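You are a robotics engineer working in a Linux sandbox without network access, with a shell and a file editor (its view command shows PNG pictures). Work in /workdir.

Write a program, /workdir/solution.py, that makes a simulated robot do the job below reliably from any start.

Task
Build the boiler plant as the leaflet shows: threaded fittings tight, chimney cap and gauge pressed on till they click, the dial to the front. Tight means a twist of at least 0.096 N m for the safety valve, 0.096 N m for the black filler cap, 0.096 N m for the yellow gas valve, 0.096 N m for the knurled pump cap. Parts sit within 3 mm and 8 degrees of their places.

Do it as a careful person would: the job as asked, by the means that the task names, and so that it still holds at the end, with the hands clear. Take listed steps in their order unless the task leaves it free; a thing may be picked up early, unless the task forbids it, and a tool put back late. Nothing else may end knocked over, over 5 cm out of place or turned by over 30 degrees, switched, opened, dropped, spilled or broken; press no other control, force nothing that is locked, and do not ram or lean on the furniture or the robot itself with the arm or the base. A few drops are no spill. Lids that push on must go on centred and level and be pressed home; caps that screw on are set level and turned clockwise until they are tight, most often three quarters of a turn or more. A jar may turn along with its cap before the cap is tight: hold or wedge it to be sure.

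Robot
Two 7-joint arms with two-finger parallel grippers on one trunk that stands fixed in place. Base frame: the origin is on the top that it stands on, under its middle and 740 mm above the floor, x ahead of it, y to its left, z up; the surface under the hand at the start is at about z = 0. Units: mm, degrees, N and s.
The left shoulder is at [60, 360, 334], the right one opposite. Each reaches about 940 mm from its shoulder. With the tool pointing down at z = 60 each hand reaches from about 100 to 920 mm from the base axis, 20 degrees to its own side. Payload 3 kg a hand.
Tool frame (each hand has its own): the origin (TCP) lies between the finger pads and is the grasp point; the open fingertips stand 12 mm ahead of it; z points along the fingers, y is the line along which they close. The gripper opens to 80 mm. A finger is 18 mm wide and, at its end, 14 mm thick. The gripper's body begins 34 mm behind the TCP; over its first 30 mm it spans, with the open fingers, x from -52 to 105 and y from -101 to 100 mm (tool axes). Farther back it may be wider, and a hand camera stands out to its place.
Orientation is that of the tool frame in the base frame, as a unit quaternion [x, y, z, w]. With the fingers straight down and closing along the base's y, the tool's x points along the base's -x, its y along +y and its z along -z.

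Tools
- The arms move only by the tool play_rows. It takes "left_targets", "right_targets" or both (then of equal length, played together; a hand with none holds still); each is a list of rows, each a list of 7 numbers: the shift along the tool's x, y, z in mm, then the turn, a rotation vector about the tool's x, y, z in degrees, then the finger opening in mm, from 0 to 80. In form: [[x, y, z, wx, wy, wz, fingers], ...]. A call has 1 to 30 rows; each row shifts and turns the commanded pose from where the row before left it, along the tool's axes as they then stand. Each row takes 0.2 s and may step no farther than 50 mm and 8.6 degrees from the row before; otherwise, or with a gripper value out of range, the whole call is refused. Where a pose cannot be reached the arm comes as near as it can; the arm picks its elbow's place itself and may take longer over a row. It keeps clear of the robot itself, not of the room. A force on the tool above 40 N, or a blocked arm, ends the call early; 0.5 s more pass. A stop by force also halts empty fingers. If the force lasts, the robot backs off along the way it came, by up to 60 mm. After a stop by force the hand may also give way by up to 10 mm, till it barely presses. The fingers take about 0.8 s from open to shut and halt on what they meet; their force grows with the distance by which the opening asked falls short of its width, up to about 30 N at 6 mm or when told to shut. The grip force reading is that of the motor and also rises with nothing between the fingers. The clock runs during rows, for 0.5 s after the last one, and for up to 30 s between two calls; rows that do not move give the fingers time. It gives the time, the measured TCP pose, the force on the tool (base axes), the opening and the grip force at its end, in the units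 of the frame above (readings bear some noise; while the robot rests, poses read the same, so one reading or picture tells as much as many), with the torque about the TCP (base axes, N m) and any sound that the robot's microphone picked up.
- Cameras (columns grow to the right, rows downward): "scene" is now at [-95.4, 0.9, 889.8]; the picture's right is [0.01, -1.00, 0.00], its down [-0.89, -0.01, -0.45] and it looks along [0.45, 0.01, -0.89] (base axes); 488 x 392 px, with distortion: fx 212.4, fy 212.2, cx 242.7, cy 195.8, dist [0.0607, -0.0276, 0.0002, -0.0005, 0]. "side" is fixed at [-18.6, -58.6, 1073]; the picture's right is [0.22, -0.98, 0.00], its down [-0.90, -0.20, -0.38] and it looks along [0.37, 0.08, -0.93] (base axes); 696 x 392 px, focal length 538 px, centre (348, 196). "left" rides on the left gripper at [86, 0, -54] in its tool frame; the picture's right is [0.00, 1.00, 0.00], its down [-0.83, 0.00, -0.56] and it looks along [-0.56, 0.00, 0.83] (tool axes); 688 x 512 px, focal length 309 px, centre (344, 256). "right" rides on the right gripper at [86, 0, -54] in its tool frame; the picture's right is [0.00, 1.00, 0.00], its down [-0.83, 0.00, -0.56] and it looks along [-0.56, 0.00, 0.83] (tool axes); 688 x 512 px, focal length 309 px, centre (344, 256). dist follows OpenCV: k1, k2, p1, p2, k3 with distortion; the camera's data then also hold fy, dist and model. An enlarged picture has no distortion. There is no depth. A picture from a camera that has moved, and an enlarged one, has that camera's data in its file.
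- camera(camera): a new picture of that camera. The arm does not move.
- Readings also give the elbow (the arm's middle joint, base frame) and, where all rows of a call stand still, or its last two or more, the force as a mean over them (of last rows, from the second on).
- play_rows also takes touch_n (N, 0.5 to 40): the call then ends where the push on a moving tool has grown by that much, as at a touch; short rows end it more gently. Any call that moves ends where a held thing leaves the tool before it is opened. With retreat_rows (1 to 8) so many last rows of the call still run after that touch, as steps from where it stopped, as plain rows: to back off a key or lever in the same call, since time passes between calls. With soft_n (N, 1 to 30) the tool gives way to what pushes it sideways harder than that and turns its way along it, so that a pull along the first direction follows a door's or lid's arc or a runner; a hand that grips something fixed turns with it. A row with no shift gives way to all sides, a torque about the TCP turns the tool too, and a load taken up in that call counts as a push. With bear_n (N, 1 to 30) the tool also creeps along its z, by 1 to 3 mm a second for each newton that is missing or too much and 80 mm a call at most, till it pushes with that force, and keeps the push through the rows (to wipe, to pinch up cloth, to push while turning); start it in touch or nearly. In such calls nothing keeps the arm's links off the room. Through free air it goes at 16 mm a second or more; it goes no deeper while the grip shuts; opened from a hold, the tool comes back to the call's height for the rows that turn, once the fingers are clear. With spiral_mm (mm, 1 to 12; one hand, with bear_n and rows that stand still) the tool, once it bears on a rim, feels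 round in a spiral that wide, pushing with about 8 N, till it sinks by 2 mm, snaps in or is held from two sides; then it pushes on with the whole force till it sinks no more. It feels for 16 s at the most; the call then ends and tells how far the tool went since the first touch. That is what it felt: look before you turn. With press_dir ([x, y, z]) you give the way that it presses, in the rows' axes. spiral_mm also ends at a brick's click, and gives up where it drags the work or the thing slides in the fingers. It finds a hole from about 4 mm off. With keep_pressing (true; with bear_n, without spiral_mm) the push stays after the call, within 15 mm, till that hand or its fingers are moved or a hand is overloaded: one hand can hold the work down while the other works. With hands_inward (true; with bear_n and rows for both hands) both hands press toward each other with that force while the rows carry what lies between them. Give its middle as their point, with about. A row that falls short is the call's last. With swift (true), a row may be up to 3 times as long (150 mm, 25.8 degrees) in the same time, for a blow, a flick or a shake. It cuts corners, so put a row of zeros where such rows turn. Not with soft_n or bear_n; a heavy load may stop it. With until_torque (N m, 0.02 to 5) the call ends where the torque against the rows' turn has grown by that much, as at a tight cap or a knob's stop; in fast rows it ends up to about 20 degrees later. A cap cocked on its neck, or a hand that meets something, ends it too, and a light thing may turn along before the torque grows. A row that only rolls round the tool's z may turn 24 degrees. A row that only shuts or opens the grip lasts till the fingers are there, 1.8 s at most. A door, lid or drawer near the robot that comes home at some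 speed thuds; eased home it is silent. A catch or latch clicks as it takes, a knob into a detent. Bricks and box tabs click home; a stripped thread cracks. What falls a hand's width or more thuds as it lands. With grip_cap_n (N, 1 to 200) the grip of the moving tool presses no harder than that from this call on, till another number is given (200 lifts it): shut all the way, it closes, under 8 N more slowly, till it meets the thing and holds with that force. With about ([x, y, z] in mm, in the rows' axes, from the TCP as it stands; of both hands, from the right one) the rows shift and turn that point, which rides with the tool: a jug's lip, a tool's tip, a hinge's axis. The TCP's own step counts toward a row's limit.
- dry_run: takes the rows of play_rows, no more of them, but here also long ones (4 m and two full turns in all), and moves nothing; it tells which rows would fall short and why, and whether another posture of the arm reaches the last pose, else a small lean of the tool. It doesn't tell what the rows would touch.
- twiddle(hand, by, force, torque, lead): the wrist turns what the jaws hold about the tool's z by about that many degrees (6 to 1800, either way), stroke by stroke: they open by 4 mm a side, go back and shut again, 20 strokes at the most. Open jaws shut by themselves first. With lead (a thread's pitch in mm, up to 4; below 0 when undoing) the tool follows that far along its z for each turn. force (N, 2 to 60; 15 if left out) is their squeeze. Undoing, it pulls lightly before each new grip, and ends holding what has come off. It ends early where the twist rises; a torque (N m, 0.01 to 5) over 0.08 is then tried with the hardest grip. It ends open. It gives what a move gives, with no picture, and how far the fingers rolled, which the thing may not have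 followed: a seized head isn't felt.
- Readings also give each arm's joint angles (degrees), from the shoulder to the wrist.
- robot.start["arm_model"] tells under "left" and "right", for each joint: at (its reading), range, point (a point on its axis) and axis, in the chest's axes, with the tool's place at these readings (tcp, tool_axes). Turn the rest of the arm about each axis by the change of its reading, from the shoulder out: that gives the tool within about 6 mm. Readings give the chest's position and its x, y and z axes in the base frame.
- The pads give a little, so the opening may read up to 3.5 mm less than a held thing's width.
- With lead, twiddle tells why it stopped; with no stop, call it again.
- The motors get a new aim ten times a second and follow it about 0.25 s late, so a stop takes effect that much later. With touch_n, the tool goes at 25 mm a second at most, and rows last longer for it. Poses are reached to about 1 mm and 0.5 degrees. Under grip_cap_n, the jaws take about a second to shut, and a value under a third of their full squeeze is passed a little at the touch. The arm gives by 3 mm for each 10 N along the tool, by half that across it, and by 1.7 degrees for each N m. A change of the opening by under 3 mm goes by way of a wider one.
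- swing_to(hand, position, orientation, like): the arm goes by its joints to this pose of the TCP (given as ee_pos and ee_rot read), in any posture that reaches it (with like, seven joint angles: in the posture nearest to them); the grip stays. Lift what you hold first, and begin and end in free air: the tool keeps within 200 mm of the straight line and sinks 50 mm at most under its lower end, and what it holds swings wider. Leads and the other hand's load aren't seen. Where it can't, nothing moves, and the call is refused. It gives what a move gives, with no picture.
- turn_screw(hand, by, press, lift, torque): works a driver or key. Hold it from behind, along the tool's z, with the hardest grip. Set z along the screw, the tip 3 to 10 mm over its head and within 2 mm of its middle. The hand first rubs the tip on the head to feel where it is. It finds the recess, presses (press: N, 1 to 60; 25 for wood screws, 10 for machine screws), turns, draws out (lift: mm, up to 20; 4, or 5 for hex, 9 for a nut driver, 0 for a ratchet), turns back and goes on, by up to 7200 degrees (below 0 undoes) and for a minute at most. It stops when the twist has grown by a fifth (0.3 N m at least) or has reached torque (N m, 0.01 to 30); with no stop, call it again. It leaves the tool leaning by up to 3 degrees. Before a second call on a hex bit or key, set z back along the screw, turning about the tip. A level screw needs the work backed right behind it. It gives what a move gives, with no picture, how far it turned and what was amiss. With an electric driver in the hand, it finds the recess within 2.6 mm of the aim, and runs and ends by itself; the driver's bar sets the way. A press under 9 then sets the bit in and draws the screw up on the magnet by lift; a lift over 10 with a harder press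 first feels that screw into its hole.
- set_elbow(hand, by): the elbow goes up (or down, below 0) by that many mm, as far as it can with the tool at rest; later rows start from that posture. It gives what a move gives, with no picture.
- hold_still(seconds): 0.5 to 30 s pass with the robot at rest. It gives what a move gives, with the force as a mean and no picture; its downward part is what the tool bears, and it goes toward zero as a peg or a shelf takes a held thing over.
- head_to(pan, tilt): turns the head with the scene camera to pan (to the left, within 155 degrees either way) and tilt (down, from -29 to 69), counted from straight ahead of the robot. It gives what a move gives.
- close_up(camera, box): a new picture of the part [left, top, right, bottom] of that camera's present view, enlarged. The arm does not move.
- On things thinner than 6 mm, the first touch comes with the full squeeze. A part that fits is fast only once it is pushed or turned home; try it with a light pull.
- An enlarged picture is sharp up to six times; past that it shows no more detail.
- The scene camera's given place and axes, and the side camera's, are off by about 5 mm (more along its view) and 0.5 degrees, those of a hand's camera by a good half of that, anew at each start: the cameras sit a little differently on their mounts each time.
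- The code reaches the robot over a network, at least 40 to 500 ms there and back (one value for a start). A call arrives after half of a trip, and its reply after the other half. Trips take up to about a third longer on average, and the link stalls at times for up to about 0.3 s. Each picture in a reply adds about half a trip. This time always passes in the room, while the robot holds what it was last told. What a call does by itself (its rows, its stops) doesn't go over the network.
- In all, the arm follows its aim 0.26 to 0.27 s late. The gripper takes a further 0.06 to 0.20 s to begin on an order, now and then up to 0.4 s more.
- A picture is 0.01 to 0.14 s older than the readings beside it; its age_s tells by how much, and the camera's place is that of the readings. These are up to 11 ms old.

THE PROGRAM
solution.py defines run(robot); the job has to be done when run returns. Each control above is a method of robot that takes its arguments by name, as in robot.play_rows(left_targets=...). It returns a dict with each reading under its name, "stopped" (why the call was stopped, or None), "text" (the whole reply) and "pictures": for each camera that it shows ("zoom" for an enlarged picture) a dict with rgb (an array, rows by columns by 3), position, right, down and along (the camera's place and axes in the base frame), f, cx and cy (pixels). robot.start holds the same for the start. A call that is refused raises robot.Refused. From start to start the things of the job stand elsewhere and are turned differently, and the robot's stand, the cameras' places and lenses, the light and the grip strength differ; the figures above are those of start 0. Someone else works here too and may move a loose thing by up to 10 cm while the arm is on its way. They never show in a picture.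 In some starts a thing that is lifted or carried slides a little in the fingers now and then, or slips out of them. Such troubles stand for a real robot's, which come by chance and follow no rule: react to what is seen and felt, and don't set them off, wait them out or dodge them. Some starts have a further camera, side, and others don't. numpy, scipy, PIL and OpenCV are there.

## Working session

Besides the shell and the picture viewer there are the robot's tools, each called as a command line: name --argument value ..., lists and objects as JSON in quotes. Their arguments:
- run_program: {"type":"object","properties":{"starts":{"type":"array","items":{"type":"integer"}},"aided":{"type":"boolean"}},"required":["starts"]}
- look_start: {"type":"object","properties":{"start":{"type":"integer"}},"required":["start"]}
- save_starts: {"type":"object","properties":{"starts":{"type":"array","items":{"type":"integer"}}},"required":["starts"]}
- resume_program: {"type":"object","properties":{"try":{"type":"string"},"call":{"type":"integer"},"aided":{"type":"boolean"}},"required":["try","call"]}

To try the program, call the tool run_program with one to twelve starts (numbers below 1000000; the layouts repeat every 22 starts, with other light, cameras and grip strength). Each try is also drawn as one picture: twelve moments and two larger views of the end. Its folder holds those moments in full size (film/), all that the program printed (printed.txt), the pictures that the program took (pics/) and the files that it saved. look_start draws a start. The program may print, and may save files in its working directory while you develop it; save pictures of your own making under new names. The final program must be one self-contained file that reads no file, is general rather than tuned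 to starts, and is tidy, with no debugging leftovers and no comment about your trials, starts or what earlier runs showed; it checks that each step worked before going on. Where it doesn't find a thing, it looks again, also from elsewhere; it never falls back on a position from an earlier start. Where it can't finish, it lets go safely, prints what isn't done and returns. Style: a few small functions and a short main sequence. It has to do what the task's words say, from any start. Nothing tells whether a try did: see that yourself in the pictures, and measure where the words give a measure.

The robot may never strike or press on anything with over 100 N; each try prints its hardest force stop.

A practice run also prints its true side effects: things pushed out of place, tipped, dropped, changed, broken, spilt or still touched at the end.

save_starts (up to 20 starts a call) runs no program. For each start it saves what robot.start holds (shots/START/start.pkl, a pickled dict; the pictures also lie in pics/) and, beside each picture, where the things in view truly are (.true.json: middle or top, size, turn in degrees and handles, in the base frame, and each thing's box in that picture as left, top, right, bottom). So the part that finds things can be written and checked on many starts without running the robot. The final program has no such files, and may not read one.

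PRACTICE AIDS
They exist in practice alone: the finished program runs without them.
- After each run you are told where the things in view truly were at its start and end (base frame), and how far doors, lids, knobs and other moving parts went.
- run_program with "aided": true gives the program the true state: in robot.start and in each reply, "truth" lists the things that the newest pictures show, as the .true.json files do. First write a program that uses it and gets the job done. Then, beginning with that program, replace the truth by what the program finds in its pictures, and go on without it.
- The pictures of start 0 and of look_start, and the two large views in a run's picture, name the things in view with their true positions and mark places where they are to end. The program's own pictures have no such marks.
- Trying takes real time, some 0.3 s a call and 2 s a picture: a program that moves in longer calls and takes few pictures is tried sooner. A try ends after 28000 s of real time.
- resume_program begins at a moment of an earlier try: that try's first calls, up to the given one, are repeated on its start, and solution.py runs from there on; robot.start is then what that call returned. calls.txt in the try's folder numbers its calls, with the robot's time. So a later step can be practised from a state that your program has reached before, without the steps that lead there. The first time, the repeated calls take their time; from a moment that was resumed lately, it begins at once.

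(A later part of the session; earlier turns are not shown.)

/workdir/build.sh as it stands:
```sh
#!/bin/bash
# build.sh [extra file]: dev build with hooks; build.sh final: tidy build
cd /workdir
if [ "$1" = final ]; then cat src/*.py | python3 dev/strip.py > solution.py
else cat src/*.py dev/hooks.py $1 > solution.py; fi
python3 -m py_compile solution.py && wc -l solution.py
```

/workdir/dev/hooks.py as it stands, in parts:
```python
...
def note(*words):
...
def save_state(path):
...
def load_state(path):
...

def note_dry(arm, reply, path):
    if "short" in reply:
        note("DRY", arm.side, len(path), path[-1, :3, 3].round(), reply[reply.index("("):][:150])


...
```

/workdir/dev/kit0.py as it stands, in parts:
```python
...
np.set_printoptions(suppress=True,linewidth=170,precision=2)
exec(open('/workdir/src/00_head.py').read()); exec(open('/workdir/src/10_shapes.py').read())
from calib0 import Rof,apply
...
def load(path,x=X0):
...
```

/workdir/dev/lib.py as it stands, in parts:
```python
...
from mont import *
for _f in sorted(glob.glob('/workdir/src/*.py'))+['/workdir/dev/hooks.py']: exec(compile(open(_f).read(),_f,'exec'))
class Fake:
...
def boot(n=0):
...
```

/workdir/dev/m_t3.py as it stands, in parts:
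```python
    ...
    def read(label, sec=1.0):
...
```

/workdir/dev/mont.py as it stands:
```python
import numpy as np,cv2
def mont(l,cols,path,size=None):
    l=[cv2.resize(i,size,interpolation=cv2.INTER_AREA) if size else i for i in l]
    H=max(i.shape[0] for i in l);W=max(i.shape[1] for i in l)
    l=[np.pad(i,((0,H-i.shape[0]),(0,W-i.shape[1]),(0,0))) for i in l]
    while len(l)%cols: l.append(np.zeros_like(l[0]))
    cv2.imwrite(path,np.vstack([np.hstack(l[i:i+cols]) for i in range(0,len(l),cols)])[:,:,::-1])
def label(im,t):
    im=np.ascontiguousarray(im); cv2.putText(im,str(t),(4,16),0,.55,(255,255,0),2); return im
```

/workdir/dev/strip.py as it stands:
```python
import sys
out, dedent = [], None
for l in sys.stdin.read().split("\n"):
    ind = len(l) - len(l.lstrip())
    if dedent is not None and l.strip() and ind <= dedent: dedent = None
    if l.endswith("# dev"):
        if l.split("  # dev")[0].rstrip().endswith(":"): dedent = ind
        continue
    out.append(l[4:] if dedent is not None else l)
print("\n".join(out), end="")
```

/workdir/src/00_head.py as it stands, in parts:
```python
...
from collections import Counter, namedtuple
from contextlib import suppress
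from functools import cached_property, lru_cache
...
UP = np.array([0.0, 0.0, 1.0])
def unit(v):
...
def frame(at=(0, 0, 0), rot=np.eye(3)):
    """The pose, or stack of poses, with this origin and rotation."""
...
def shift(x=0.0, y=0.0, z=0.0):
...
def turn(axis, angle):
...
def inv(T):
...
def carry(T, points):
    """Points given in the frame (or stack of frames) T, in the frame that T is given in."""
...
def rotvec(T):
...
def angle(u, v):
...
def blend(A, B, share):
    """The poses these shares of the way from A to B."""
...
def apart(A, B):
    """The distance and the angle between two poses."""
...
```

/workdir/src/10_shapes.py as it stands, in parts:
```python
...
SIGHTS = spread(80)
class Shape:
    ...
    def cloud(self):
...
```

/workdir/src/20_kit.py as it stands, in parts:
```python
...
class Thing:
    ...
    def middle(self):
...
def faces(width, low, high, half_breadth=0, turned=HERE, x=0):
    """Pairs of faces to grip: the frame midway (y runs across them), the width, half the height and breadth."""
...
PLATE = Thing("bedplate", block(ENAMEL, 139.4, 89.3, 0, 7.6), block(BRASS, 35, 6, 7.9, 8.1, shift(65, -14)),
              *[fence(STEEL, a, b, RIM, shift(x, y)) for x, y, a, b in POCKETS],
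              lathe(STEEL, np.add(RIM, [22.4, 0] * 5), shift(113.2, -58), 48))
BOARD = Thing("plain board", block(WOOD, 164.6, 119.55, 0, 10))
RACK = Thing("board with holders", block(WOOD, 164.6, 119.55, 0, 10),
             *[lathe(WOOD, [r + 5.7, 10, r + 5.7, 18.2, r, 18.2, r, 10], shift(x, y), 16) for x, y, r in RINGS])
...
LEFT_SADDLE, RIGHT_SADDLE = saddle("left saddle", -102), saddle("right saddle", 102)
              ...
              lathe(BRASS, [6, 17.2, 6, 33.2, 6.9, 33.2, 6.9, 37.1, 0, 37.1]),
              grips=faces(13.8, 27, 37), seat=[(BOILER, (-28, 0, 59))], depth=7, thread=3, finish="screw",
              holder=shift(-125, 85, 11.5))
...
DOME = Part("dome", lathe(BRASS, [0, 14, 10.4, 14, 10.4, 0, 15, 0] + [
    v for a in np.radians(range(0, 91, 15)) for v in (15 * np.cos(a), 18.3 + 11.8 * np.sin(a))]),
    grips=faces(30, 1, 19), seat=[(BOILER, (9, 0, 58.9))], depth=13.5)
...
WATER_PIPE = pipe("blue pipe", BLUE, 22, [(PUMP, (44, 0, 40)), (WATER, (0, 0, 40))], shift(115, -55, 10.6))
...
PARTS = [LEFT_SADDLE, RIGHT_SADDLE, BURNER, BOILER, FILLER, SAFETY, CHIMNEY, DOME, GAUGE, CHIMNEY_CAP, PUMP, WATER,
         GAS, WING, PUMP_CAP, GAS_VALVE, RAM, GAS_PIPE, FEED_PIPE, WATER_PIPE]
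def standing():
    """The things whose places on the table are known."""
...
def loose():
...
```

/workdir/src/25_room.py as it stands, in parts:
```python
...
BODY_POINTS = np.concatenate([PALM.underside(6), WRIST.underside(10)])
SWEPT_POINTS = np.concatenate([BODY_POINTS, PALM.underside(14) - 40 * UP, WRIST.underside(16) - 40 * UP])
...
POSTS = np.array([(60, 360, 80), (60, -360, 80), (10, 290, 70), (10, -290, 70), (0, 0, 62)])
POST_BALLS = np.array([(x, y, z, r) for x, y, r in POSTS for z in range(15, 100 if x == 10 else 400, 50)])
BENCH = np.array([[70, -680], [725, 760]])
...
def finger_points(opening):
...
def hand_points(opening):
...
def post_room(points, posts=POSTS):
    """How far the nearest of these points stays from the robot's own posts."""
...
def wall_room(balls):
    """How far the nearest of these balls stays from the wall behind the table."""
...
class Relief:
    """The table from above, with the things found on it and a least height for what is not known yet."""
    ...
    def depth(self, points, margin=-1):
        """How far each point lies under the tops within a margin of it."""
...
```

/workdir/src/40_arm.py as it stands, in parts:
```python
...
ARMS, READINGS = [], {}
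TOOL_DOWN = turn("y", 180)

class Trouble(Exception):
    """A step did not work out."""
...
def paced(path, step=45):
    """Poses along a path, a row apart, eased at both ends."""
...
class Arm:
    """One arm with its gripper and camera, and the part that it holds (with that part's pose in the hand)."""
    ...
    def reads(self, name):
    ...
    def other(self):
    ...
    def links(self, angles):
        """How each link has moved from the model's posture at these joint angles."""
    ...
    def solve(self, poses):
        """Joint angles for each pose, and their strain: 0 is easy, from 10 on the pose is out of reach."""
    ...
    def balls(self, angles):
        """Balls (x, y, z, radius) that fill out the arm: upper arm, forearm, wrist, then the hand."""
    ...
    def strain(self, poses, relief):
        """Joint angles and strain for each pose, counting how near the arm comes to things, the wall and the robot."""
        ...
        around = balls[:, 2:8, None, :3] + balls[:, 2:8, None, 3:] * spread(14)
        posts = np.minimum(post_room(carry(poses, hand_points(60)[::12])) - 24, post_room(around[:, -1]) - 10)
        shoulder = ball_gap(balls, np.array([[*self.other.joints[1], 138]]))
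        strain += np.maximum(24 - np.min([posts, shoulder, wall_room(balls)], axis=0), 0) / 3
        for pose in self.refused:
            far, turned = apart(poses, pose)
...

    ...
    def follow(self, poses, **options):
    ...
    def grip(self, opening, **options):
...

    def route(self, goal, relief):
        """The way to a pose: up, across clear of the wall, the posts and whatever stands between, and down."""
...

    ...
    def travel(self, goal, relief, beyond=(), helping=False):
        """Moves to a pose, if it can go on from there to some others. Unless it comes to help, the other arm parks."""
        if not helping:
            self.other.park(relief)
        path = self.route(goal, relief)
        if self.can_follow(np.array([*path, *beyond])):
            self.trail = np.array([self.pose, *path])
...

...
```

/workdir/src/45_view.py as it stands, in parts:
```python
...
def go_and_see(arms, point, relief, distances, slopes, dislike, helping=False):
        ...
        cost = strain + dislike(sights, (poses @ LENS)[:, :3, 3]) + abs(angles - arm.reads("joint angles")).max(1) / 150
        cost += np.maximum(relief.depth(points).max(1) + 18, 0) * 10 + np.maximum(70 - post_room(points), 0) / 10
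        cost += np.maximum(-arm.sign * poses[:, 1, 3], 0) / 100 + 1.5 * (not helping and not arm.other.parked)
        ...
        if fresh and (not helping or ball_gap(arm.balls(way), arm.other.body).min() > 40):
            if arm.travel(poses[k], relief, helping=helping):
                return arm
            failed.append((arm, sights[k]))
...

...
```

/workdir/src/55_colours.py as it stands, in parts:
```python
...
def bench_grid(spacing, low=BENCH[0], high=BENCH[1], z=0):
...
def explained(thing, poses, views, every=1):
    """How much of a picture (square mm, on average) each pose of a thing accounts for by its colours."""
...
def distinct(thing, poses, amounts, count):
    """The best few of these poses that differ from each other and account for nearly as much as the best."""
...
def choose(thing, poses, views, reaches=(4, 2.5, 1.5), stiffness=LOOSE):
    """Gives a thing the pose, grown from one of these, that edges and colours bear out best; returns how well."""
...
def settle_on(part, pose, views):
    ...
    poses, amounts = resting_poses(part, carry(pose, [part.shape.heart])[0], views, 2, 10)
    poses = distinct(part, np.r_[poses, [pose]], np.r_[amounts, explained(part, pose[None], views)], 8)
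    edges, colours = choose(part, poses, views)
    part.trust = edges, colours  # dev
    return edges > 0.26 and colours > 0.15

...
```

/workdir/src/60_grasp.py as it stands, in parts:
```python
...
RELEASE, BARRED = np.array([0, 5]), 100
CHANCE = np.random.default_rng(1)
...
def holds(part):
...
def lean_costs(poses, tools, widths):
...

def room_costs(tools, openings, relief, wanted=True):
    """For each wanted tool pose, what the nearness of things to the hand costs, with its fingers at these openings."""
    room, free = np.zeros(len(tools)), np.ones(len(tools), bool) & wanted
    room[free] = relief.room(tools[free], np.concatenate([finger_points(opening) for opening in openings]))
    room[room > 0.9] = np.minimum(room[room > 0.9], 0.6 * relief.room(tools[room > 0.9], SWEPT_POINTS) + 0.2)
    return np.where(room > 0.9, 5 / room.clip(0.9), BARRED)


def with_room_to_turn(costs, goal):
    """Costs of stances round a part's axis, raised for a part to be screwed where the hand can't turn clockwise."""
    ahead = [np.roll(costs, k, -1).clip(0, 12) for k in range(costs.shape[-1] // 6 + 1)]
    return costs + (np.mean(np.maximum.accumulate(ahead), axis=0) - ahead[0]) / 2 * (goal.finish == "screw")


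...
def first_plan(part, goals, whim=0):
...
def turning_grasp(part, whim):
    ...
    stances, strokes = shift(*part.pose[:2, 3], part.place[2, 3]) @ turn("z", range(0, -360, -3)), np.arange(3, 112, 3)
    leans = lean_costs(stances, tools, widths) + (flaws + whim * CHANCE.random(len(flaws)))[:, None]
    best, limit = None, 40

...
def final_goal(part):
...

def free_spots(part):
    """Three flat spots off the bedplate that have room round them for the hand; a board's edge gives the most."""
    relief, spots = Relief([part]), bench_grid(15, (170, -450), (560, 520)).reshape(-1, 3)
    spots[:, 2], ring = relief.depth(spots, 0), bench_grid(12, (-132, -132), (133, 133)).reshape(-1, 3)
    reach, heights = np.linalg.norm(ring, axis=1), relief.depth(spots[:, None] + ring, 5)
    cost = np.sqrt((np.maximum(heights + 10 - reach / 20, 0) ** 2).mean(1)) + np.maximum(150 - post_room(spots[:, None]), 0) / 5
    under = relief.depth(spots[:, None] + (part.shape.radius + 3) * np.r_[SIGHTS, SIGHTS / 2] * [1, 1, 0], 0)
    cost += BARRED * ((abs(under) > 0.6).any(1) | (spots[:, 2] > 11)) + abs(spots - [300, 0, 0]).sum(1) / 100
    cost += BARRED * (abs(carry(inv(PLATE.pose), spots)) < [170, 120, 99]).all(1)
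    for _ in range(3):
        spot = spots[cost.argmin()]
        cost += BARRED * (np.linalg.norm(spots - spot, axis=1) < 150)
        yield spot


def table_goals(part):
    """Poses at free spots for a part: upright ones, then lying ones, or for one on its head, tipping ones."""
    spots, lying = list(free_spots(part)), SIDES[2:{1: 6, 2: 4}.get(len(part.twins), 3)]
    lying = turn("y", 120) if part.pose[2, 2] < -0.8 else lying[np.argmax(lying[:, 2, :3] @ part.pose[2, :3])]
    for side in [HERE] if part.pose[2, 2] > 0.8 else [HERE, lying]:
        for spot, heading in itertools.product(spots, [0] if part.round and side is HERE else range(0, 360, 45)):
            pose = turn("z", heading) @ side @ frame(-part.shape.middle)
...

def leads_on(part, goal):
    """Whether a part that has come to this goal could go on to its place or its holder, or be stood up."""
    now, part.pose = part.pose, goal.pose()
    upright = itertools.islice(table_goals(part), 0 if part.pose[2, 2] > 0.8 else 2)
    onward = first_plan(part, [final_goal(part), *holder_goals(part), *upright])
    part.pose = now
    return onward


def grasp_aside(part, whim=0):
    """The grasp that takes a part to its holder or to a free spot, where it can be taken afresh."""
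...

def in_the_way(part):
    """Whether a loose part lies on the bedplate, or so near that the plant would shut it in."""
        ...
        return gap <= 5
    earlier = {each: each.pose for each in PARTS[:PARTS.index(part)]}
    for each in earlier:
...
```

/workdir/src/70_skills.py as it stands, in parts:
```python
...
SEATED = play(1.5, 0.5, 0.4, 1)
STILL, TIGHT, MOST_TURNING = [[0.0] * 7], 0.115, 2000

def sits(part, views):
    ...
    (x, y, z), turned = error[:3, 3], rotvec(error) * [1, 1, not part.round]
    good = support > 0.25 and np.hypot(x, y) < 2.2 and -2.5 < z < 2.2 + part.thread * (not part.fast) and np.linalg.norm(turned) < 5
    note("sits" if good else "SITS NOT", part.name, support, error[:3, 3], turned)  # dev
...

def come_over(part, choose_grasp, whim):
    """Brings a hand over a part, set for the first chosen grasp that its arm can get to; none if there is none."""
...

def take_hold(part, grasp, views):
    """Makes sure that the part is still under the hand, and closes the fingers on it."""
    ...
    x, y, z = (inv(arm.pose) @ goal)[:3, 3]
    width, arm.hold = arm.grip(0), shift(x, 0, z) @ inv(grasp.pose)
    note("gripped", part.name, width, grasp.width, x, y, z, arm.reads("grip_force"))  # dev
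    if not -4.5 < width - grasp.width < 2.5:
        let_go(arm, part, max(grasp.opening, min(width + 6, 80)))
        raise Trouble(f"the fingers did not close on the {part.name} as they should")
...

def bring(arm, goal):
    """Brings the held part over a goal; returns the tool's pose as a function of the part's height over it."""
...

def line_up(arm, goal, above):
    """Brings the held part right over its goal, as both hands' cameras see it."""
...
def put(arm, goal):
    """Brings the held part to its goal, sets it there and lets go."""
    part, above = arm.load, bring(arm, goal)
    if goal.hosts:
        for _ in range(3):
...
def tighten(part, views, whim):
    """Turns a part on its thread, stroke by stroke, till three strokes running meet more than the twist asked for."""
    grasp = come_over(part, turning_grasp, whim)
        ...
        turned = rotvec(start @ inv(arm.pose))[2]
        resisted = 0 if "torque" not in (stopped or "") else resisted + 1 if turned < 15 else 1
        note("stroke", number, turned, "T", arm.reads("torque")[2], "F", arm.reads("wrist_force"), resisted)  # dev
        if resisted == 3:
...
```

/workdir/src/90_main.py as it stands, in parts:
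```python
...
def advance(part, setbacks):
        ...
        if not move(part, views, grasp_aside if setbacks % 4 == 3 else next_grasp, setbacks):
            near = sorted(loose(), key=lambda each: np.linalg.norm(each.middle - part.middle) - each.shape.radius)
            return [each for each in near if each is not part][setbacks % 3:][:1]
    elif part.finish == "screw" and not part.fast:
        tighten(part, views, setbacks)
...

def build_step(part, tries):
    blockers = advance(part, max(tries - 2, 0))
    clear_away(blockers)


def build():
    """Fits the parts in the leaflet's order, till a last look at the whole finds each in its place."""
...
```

```bash
cd /workdir; cat > dev/ed.py <<'EOF'
def sub(path, old, new, count=1):
    path = "/workdir/src/" + path if "/" not in path else path
    s = open(path).read()
    assert old in s, (path, old)
    open(path, "w").write(s.replace(old, new, count))
def cut(path, first, before, new):
    """replace from `first` up to (not including) `before` (None = end)"""
    path = "/workdir/src/" + path if "/" not in path else path
    s = open(path).read()
    i = s.index(first); j = s.index(before, i + 1) if before else len(s)
    open(path, "w").write(s[:i] + new + s[j:])
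EOF
python3 - <<'EOF'
import sys; sys.path.insert(0,'dev')
from ed import *
cut('40_arm.py', '    def route(self', None, '''    def route(self, goal, relief, pull, start=None):
        """A way to a pose: up, across clear of the posts and all else, drawn toward the table's middle, and down."""
        now = self.reads("joint angles") if start is None else self.solve(start[None])[0][0]
        start, share = self.pose if start is None else start, np.linspace(-0.15, 1.15, 66).clip(0, 1)
        angles = now + share[:, None] * (self.solve(goal[None])[0] - now)
        path = self.links(angles)[:, 6] @ self.tool
        path = path @ blend(inv(path[0]) @ start, inv(path[-1]) @ goal, share)
        points, inward = hand_points(self.opening), HUB - path[:, :2, 3]
        if self.load:
            points = np.concatenate([points, carry(self.hold, self.load.shape.cloud[::10])])
        push = np.outer(np.maximum(25 - wall_room(self.balls(angles)), 0), [-1, 0])
        push += pull * inward / np.linalg.norm(inward, axis=1, keepdims=True).clip(200)
        for post in POSTS[[0, 1, -1]]:
            room = post_room(carry(path, points[::6]), [post])
            push += unit(path[:, :2, 3] - post[:2]) * np.maximum(65 - room, 0)[:, None]
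        path[:, :2, 3] += push * np.interp(np.arange(66), [0, 7, 58, 65], [0, 1, 1, 0])[:, None]
        moved = carry(path, points)
        lowest = 30 if self.load else 80
        height = path[:, 2, 3] + np.maximum(relief.depth(moved) + 16, lowest - moved[..., 2]).max(1).clip(0)
        path[:, 2, 3] = np.minimum(np.maximum.accumulate(height), np.maximum.accumulate(height[::-1])[::-1])
        legs = [np.array([start, path[0]]), path, np.array([path[-1], goal])]
        return np.concatenate([paced(leg) for leg in legs if leg is path or apart(*leg)[0] > 0.5])

    def way_to(self, goal, relief, beyond=(), before=()):
        """The most direct way to a pose that the robot says it could go, after some poses and on to some others."""
        for pull in (0, 70, 150):
            path = self.route(goal, relief, pull, *before[-1:])
            rows = self.rows(np.array([*before, *path[::-(len(path) // 27 + 1)][::-1], *beyond]))
            reply = self.robot.dry_run(**{f"{self.side}_targets": rows})["text"]
            note_dry(self, reply, [goal, *beyond][-1], len(rows), pull)  # dev
            if "short" not in reply:
                return path
        self.refused.append([goal, *beyond][-1])
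        return None

    def drive(self, path):
        """Follows a way, if there is one, and tells whether it got to its end; if not, it goes back."""
        if path is None:
            return False
        self.trail = np.array([self.pose, *path])
        stopped = self.follow(path)
        note("travel", self.side, *apart(self.pose, path[-1]), self.reads("joint angles").round())  # dev
        if not stopped and np.less(apart(self.pose, path[-1]), (12, 3)).all():
            return True
        self.withdraw()
        self.refused.append(path[-1])
        return False

    def withdraw(self):
        """Goes back the way that it last came."""
        far, turned = apart(self.trail, self.pose)
        self.follow(paced(np.array([self.pose, *self.trail[np.argmin(far + 5 * turned)::-1]])))

    def park(self, relief):
        """Goes to its own side, high over the table; where no way leads there, it first goes back."""
        if not self.parked and not self.drive(self.way_to(self.home, relief)):
            self.withdraw()
            self.follow(self.route(self.home, relief, 70))
''')
sub('40_arm.py', 'TOOL_DOWN = turn("y", 180)', 'TOOL_DOWN, HUB = turn("y", 180), np.array([420, 0])')
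sub('40_arm.py', '''        posts = np.minimum(post_room(carry(poses, hand_points(60)[::12])) - 24, post_room(around[:, -1]) - 10)
''', '''        posts = post_room(around[:, -1]) - 10
''')
sub('40_arm.py', "for pose in self.refused:", "for pose in self.refused[-15:]:")
sub('45_view.py', '''cost += np.maximum(relief.depth(points).max(1) + 18, 0) * 10 + np.maximum(70 - post_room(points), 0) / 10''',
    '''cost += np.maximum(relief.depth(points).max(1) + 18, 0) * 10 + np.maximum(70 - post_room(points), 0) ** 2 / 100''')
sub('45_view.py', '''            if arm.travel(poses[k], relief, helping=helping):
''', '''            if not helping:
                arm.other.park(relief)
            if arm.drive(arm.way_to(poses[k], relief)):
''')
cut('60_grasp.py', 'def room_costs(', 'def with_room_to_turn', '''def room_costs(tools, openings, relief, wanted=True):
    """For each wanted tool pose, what the nearness of things to the hand costs, with its fingers at these openings."""
    room, free = np.zeros(len(tools)), np.ones(len(tools), bool) & wanted
    fingers = np.concatenate([finger_points(opening) for opening in openings])
    room[free] = relief.room(tools[free], fingers)
    near = (room > 0.9) & (post_room(tools[:, None, :3, 3]) < 150)
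    if near.any():
        room[near] = np.minimum(room[near], post_room(carry(tools[near], np.r_[fingers, BODY_POINTS][::2])) - POST_GAP)
    room[room > 0.9] = np.minimum(room[room > 0.9], 0.6 * relief.room(tools[room > 0.9], SWEPT_POINTS) + 0.2)
    return np.where(room > 0.9, 5 / room.clip(0.9), BARRED)


''')
sub('25_room.py', "POST_BALLS = ", "POST_GAP = 22\nPOST_BALLS = ")
sub('60_grasp.py', '''    leans = lean_costs(stances, tools, widths) + (flaws + whim * CHANCE.random(len(flaws)))[:, None]
''', '''    flaws = flaws + whim * CHANCE.random(len(flaws)) + 4 * (widths.max() - widths)
    leans = lean_costs(stances, tools, widths) + flaws[:, None]
''')
sub('20_kit.py', "grips=faces(13.8, 27, 37),", "grips=faces(13.8, 27, 37) + faces(15.6, 7.5, 16.5),")
cut('60_grasp.py', 'def free_spots(', 'def table_goals', '''def free_spots(part):
    """Three flat spots with room round them for the hand, between the boards' outer ends, and out of the way."""
    ends = np.concatenate([carry(board.pose, board.shape.corners)[:, 1] for board in (BOARD, RACK)])
    spots = bench_grid(15, (200, ends.min()), (570, min(ends.max(), BENCH[1, 1] - 70))).reshape(-1, 3)
    relief, ring = Relief([part]), bench_grid(12, (-132, -132), (133, 133)).reshape(-1, 3)
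    spots[:, 2] = relief.depth(spots, 0)
    reach, heights = np.linalg.norm(ring, axis=1), relief.depth(spots[:, None] + ring, 5)
    cost = np.sqrt((np.maximum(heights + 10 - reach / 20, 0) ** 2).mean(1)) + abs(spots - [350, 0, 0]).sum(1) / 100
    under = relief.depth(spots[:, None] + (part.shape.radius + 3) * np.r_[SIGHTS, SIGHTS / 2] * [1, 1, 0], 0)
    cost += BARRED * ((abs(under) > 0.6).any(1) | (spots[:, 2] > 11)) + np.maximum(170 - post_room(spots[:, None]), 0) / 5
    cost += BARRED * (abs(carry(inv(PLATE.pose), spots)) < np.add([160, 110, 99], part.shape.radius)).all(1)
    for awaited in {*loose()[:1]} - {part}:
        cost += np.maximum(280 - np.linalg.norm(spots - awaited.middle, axis=1), 0) / 8
    for _ in range(3):
        spot = spots[cost.argmin()]
        if cost.min() < BARRED:
            yield spot
        cost += BARRED * (np.linalg.norm(spots - spot, axis=1) < 130)


''')
sub('60_grasp.py', 'def in_the_way(part):', '''def stance(arm, part, hold, opening, goal, relief):
    """The turn about its axis with which a part so held is best set at a goal, followed by the tool's pose on it."""
    tools = (turn("z", range(0, 360, 5)) if part.round else part.twins) @ inv(hold)
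    poses = goal.pose() @ tools
    costs = room_costs(poses, opening + RELEASE, relief) + arm.strain(poses, relief)[1] + 5 * abs(poses[:, 2, 1])
    return tools[with_room_to_turn(costs, goal).argmin()] @ hold


def blockers(part, whim):
    """Loose parts that keep the hand from a part: of its nearest neighbours, as few as will do."""
    others = sorted(set(loose()) - {part}, key=lambda each: apart(each.pose, part.pose)[0] - each.shape.radius)
    for count in (1, 3, 6, len(others)):
        poses = {each: each.pose for each in others[:count]}
        with posed(dict.fromkeys(poses)):
            grasp, relief = next_grasp(part, whim), Relief([part])
        if grasp:
            twist = stance(grasp.arm, part, inv(grasp.pose), grasp.width, grasp.goal, relief)
            tools = np.array([part.pose, grasp.goal.pose() @ twist]) @ grasp.pose
            alone = [Relief(standing(), [item]) for item in poses.items()]
            costs = [(room_costs(tools, [grasp.opening], one) + grasp.arm.strain(tools, one)[1]).sum() for one in alone]
            least = (room_costs(tools, [grasp.opening], Relief(standing())) + grasp.arm.strain(tools, Relief(standing()))[1]).sum()
            return [each for each, cost in zip(poses, costs) if cost > least + 4] or [others[np.argmax(costs)]]
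    return []


def in_the_way(part):''')
cut('60_grasp.py', 'def leads_on(', 'def grasp_aside', '''def leads_on(part, goal):
    """Whether a part that has come to this goal could go on to its place or its holder, or be stood up."""
    with posed({part: goal.pose()}):
        upright = itertools.islice(table_goals(part), 0 if part.pose[2, 2] > 0.8 else 2)
        return first_plan(part, [final_goal(part), *holder_goals(part), *upright])


''')
cut('60_grasp.py', '    earlier = {each', None, '''    with posed({}):
        for each in PARTS[:PARTS.index(part)]:
            each.pose = each.pose if each.built else each.place
        way_out = first_plan(part, [final_goal(part), *itertools.islice(table_goals(part), 1)])
    return not way_out or way_out.cost > 20
''')
open('src/20_kit.py','a').write('''

@contextmanager
def posed(poses):
    """For a thought's length, parts have these poses; afterwards all are as they were."""
    before = [part.pose for part in PARTS]
    for part, pose in poses.items():
        part.pose = pose
    yield
    for part, pose in zip(PARTS, before):
        part.pose = pose
''')
sub('00_head.py', "from contextlib import suppress", "from contextlib import contextmanager, suppress")
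cut('70_skills.py', 'def come_over(', 'def take_hold', '''def way_over(arm, goal, relief, before=()):
    """A way to bring the held part over a goal, if there is one, and the tool's pose for each height over it."""
    for _ in range(3 if len(arm.load.twins) > 1 else 1):
        twist = stance(arm, arm.load, arm.hold, arm.width, goal, relief)

        def above(height):
            return shift(z=height) @ goal.pose() @ twist @ inv(arm.hold)

        path = arm.way_to(above(goal.depth + 22), relief, [above(0)], before)
        if path is not None:
            break
    return path, above


def can_carry(part, grasp):
    """Whether the hand that is over a part could take it on to the grasp's goal."""
    arm, tool = grasp.arm, part.pose @ grasp.pose
    arm.load, arm.hold, arm.width = part, inv(grasp.pose), grasp.width
    path, _ = way_over(arm, grasp.goal, Relief([part]), [tool, shift(z=25) @ tool])
    arm.load = None
    if path is None:
        arm.refused.append(tool)
    return path is not None


def come_over(part, choose_grasp, whim):
    """Brings a hand over a part, set for the first chosen grasp that its arm can see through; none if there is none."""
    for more in range(8):
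        grasp = choose_grasp(part, whim + more // 3)
        if not grasp:
            break
        note("PLAN", part.name, grasp.cost, grasp.arm.side, grasp.width, grasp.opening, grasp.pose[:3, 3], "lean %.0f" % angle((part.pose @ grasp.pose)[:3, 2], -UP), [h.name for h in grasp.goal.hosts] if grasp.goal else grasp.stroke)  # dev
        arm, tool, relief = grasp.arm, part.pose @ grasp.pose, Relief()
        arm.other.park(relief)
        arm.opening = grasp.opening
        if arm.drive(arm.way_to(tool @ clear_of(part, inv(grasp.pose)), relief, [tool])):
            if not grasp.goal or can_carry(part, grasp):
                return grasp
    note("NOGRASP", part.name, part.middle.round())  # dev
    return None


''')
cut('70_skills.py', 'def bring(', 'def line_up', '')
sub('70_skills.py', '''    part, above = arm.load, bring(arm, goal)
''', '''    part, (path, above) = arm.load, way_over(arm, goal, Relief())
    if not arm.drive(path):
        raise Trouble(f"the {arm.side} arm cannot bring the {part.name} where it should")
''')
sub('70_skills.py', '''    width, arm.hold = arm.grip(0), shift(x, 0, z) @ inv(grasp.pose)
    note("gripped", part.name, width, grasp.width, x, y, z, arm.reads("grip_force"))  # dev
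    if not -4.5 < width - grasp.width < 2.5:
        let_go(arm, part, max(grasp.opening, min(width + 6, 80)))''', '''    arm.width, arm.hold = arm.grip(0), shift(x, 0, z) @ inv(grasp.pose)
    note("gripped", part.name, arm.width, grasp.width, x, y, z, arm.reads("grip_force"))  # dev
    if not -4.5 < arm.width - grasp.width < 2.5:
        let_go(arm, part, max(grasp.opening, min(arm.width + 6, 80)))''')
sub('70_skills.py', '''        resisted = 0 if "torque" not in (stopped or "") else resisted + 1 if turned < 15 else 1
''', '''        resisted += "torque" in (stopped or "") and turned < 0.6 * grasp.stroke
''')
sub('70_skills.py', "till three strokes running meet more", "till three strokes have early on met more")
sub('70_skills.py', "TIGHT, MOST_TURNING = [[0.0] * 7], 0.115, 2000", "TIGHT, MOST_TURNING = [[0.0] * 7], 0.12, 2200")
sub('70_skills.py', "-2.5 < z < 2.2 + part.thread * (not part.fast) and", "-2.5 < z < (1.6 if part.fast else 2.2 + part.thread) and")
sub('55_colours.py', '''    poses = distinct(part, np.r_[poses, [pose]], np.r_[amounts, explained(part, pose[None], views)], 8)
    edges, colours = choose(part, poses, views)
    part.trust = edges, colours  # dev
    return edges > 0.26 and colours > 0.15''', '''    edges, colours = choose(part, [pose, *distinct(part, poses, amounts, 7)], views)
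    part.trust = edges, colours  # dev
    return edges > 0.26 and colours > 0.04 and edges + colours > 0.42''')
sub('90_main.py', '''            near = sorted(loose(), key=lambda each: np.linalg.norm(each.middle - part.middle) - each.shape.radius)
            return [each for each in near if each is not part][setbacks % 3:][:1]
''', '''            return blockers(part, setbacks)
''')
cut('90_main.py', 'def build_step', 'def build(', '''def build_step(part, tries):
    clear_away(advance(part, max(tries - 2, 0)))


''')
sub('/workdir/dev/hooks.py', '''def note_dry(arm, reply, path):
    if "short" in reply:
        note("DRY", arm.side, len(path), path[-1, :3, 3].round(), reply[reply.index("("):][:150])''', '''def note_dry(arm, reply, last, rows, pull):
    if "short" in reply:
        note("DRY", arm.side, rows, pull, last[:3, 3].round(), reply[reply.index("("):][:150].replace("the arm would ", "").replace("short by ", ""))''')
EOF
cat > dev/g5.py <<'EOF'
# hard parts: which have no grasp at all with only the furniture round them
exec(open('/workdir/dev/lib.py').read())
boot(0)
def show(g,part):
    if not g: return 'NONE'
    W=g.pose; T=part.pose@W; kind='table' if not g.goal.hosts else 'holder' if g.goal.hosts==[RACK] else 'final'
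    return '%s %.1f %s w%.0f/%.0f lean%.0f/%.0f'%(kind,g.cost,g.arm.side[0],g.width,g.opening,angle(T[:3,2],-UP),angle((g.goal.pose()@W)[:3,2],-UP))
if __name__=='__main__':
  for n in map(int,sys.argv[1:]):
    load_state(f'data/state{n}.pkl')
    for part in PARTS:
        r=post_room(part.middle[None],POSTS[:2])+80; r0=np.hypot(*part.middle[:2])
        if min(r,r0)<170 or part.middle[0]>560:
            with posed({p:None for p in PARTS if p is not part}):
                t=time.process_time(); g=first_plan(part,itertools.islice(table_goals(part),0,None,3))
                if not g or g.cost>12: print(n,part.name,part.middle.round(),'r %.0f t%.0f'%(r,angle(part.pose[:3,2],UP)),show(g,part),'%.1fs'%(time.process_time()-t),flush=True)
EOF
export OMP_NUM_THREADS=1 OPENBLAS_NUM_THREADS=1; ./build.sh; (python3 dev/g5.py 0 1 2 3 4 5 6 > tmp/o1.txt 2>&1 &) ; python3 dev/g5.py 7 8 9 10 15 18 19 > tmp/o2.txt 2>&1; sleep 5; cat tmp/o1.txt tmp/o2.txt
```

```text
1984 solution.py
2 left saddle [174. 346.  24.] r 114 t0 table 16.9 l w60/76 lean55/55 1.2s
3 wing valve [ 605. -410.    3.] r 547 t88 table 20.9 r w12/28 lean3/7 0.1s
4 dome [ 173. -367.   15.] r 113 t1 NONE 3.4s
4 pump [163. 237.  27.] r 160 t26 table 22.8 l w38/54 lean39/65 0.8s
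5 gas tank [166. 474.  35.] r 156 t15 table 13.1 l w46/62 lean54/60 0.3s
10 white pipe [ 182. -263.   21.] r 155 t0 table 14.9 l w11/27 lean25/25 2.7s
10 blue pipe [ 193. -335.    7.] r 136 t92 NONE 1.8s
15 safety valve [ 184. -335.   13.] r 126 t72 table 12.7 l w14/30 lean47/25 1.0s
```

```bash
cd /workdir; export OMP_NUM_THREADS=1 OPENBLAS_NUM_THREADS=1; cat > dev/g6.py <<'EOF'
exec(open('/workdir/dev/lib.py').read())
boot(0)
print(ARMS[1].low, ARMS[1].high)
def breakdown(n,part,alone=True,top=6):
    load_state(f'data/state{n}.pkl')
    if angle(part.pose[:3,2],UP)<4: part.pose=frame(part.middle)@turn('z',rotvec(part.pose)[2])@frame(-part.shape.middle)
    with posed({p:None for p in PARTS if p is not part and alone}):
        relief=Relief([part])
        twins=turn("z", np.degrees(np.arctan2(part.pose[2, 1], part.pose[2, 0])) * part.round) @ part.twins
        widths,flaws,kinds,tools=holds(part); poses=part.pose@twins
        lean=lean_costs(poses,tools,widths); k,t=np.nonzero(lean<BARRED); T=poses[t]@tools[k]
        print(n,part.name,len(tools),'holds',len(k),'poses')
        rc=np.array([room_costs(T[i:i+1],[widths[k[i]]+7],relief)[0] for i in range(len(T))])
        pr=np.array([post_room(carry(T[i],hand_points(widths[k[i]]+7))) for i in range(len(T))])
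        rr=np.array([relief.room(T[i:i+1],hand_points(widths[k[i]]+7))[0] for i in range(len(T))])
        for arm in ARMS:
            ang,s0=arm.solve(T); _,s=arm.strain(T,relief)
            tot=s+np.minimum(rc,12)+flaws[k]+lean[k,t]
            for i in np.argsort(tot)[:top]: print(' ',arm.side[0],'tot %.1f ik %.1f strain %.1f room %.1f post %.1f rel %.1f flaw %.1f lean %.0f'%(tot[i],s0[i],s[i],rc[i],pr[i]+80,rr[i],flaws[k[i]],angle(T[i,:3,2],-UP)),ang[i].round())
if __name__=='__main__':
    breakdown(4,DOME); breakdown(10,WATER_PIPE); breakdown(2,LEFT_SADDLE,top=4)
EOF
python3 dev/g6.py
```

```text
[-164.  -99. -164.    6. -164.  -33. -209.] [164.  99. 164. 174. 164. 179. 119.]
4 dome 2610 holds 14088 poses
  l tot 15.7 ik 0.1 strain 0.3 room 100.0 post 52.3 rel -2.5 flaw 1.9 lean 30 [ 65.  55.  18.  92.  28.  14. -74.]
  l tot 15.9 ik 0.1 strain 0.1 room 100.0 post 59.8 rel 1.4 flaw 1.9 lean 35 [69. 68.  9. 58. 27. 67. 58.]
  l tot 15.9 ik 0.1 strain 0.1 room 100.0 post 56.0 rel 1.4 flaw 1.9 lean 35 [67. 62. 11. 72. 32. 53. 65.]
  l tot 15.9 ik 0.2 strain 0.2 room 100.0 post 57.5 rel 1.4 flaw 1.9 lean 35 [66. 58. 14. 81. 37. 40. 73.]
  l tot 16.0 ik 0.1 strain 0.1 room 100.0 post 55.0 rel -1.8 flaw 2.3 lean 30 [ 65.  55.  18.  93.  28.  14. -74.]
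  l tot 16.1 ik 0.1 strain 0.4 room 100.0 post 53.3 rel -0.8 flaw 2.1 lean 30 [ 65.  55.  18.  93.  28.  14. -74.]
  r tot 18.4 ik 0.3 strain 0.3 room 100.0 post 100.2 rel -25.6 flaw 2.0 lean 65 [ -2.  28.  -0. 158.  -1.  59.   0.]
  r tot 18.4 ik 0.3 strain 0.3 room 100.0 post 97.1 rel -25.6 flaw 2.0 lean 65 [-11.  28.   1. 158.   5.  59.  -0.]
  r tot 18.5 ik 0.3 strain 0.3 room 100.0 post 94.1 rel -25.6 flaw 2.0 lean 65 [  8.  28.  -1. 158.  -8.  59.   0.]
  r tot 18.6 ik 0.5 strain 0.5 room 100.0 post 89.1 rel -25.6 flaw 2.0 lean 65 [-21.  28.   2. 159.  12.  58.  -1.]
  r tot 18.6 ik 0.3 strain 0.3 room 100.0 post 99.4 rel -23.8 flaw 2.2 lean 65 [ -2.  28.  -0. 158.  -1.  59.   0.]
  r tot 18.6 ik 0.3 strain 0.3 room 100.0 post 96.2 rel -23.8 flaw 2.2 lean 65 [-11.  28.   1. 158.   5.  59.  -0.]
10 blue pipe 21006 holds 270 poses
  l tot 19.2 ik 0.1 strain 0.1 room 100.0 post 99.0 rel 1.1 flaw 5.7 lean 25 [ 65.  49.  14.  99.  30.  22. -92.]
  l tot 19.2 ik 0.1 strain 0.1 room 100.0 post 99.0 rel 1.1 flaw 5.7 lean 25 [ 65.  49.  14.  99.  30.  22. -92.]
  l tot 19.2 ik 0.1 strain 0.1 room 100.0 post 59.1 rel 1.1 flaw 5.7 lean 25 [66. 49. 14. 99. 31. 22. 88.]
  l tot 19.2 ik 0.1 strain 0.1 room 100.0 post 59.1 rel 1.1 flaw 5.7 lean 25 [66. 49. 14. 99. 31. 22. 88.]
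  l tot 19.9 ik 0.1 strain 0.1 room 100.0 post 93.4 rel 2.1 flaw 6.7 lean 20 [ 69.  49.  10.  99.  23.  24. -84.]
  l tot 19.9 ik 0.1 strain 0.1 room 100.0 post 93.4 rel 2.1 flaw 6.7 lean 20 [ 69.  49.  10.  99.  23.  24. -84.]
  r tot 24.3 ik 1.6 strain 1.6 room 100.0 post 106.9 rel -14.3 flaw 7.2 lean 55 [ 32.  22.  -2. 163. -13.  50.   3.]
  r tot 24.3 ik 1.6 strain 1.6 room 100.0 post 106.9 rel -14.3 flaw 7.2 lean 55 [ 32.  22.  -2. 163. -13.  50.   3.]
  r tot 24.6 ik 0.2 strain 0.2 room 100.0 post 104.7 rel -25.0 flaw 8.2 lean 65 [ 33.  28.  -2. 157. -12.  60.   2.]
  r tot 24.6 ik 0.2 strain 0.2 room 100.0 post 104.7 rel -25.0 flaw 8.2 lean 65 [ 33.  28.  -2. 157. -12.  60.   2.]
  r tot 25.7 ik 0.7 strain 0.7 room 100.0 post 108.6 rel -19.5 flaw 9.1 lean 60 [ 32.  25.  -2. 160. -13.  55.   3.]
  r tot 25.7 ik 0.7 strain 0.7 room 100.0 post 108.6 rel -19.5 flaw 9.1 lean 60 [ 32.  25.  -2. 160. -13.  55.   3.]
2 left saddle 12224 holds 8176 poses
  l tot 12.9 ik 2.2 strain 2.2 room 2.6 post 103.9 rel 3.4 flaw 4.8 lean 55 [ -4.  17.   1. 164.   8.  53.   0.]
  l tot 12.9 ik 2.2 strain 2.2 room 2.6 post 103.9 rel 3.4 flaw 4.8 lean 55 [ -4.  17.   1. 164.   8.  53.   0.]
  l tot 13.4 ik 1.3 strain 1.3 room 2.9 post 103.7 rel 3.8 flaw 5.5 lean 60 [ -4.  19.   1. 162.   8.  59.   0.]
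  l tot 13.4 ik 1.3 strain 1.3 room 2.9 post 103.7 rel 3.8 flaw 5.5 lean 60 [ -4.  19.   1. 162.   8.  59.   0.]
  r tot 8.5 ik 0.1 strain 0.1 room 2.1 post 101.5 rel 5.3 flaw 4.5 lean 35 [  69.   67.    7.   57.   24.   76. -129.]
  r tot 8.5 ik 0.1 strain 0.1 room 2.1 post 101.5 rel 5.3 flaw 4.5 lean 35 [  69.   67.    7.   57.   24.   76. -129.]
  r tot 8.9 ik 0.1 strain 0.1 room 1.3 post 103.0 rel 7.6 flaw 5.7 lean 35 [  68.   67.    7.   56.   24.   76. -129.]
  r tot 8.9 ik 0.1 strain 0.1 room 1.3 post 103.0 rel 7.6 flaw 5.7 lean 35 [  68.   67.    7.   56.   24.   76. -129.]
```

```bash
cd /workdir; cat > dev/m_t4.py <<'EOF'


def run(robot):
    import re
    n = int(_os.getcwd().split("start")[-1].split("_")[0])
    READINGS.update(robot.start)
    ARMS[:] = [Arm(robot, "left"), Arm(robot, "right")]
    if n > 10:
        find_everything()
        save_state(f"/workdir/data/state{n}.pkl")
        return
    for a in ARMS:
        a.park(Relief(floor=280))
    out, relief = [], Relief()
    arm = ARMS[0]
    post = POSTS[n]
    arm.opening = 36.0
    arm.grip(36)
    for lean, roll, z, bearing in itertools.product((15, 35, 50, 65), (0, 180, 90, 30, 150), (20, 60, 130), (0, -40, 40)):
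        if bearing and z == 60 or roll in (30, 150) and z != 20:
            continue
        def at(r):
            return shift(*post[:2], z) @ turn("z", bearing) @ shift(r) @ turn("y", lean) @ TOOL_DOWN @ turn("z", roll)
        rs = np.arange(240, 70, -10)
        if arm.solve(at(rs[0])[None])[1][0] > 50:
            continue
        path = arm.route(at(rs[0]), relief, 70)
        path = path[::-(len(path) // 13 + 1)][::-1]
        poses = np.array([*path, *[at(r) for r in rs]])
        text = robot.dry_run(left_targets=arm.rows(poses))["text"]
        out.append(dict(lean=lean, roll=roll, z=z, bearing=bearing, first=len(path), poses=poses, text=text))
        _pickle.dump(out, open("oracle.pkl", "wb"))
EOF
./build.sh dev/m_t4.py
```

```text
2016 solution.py
```

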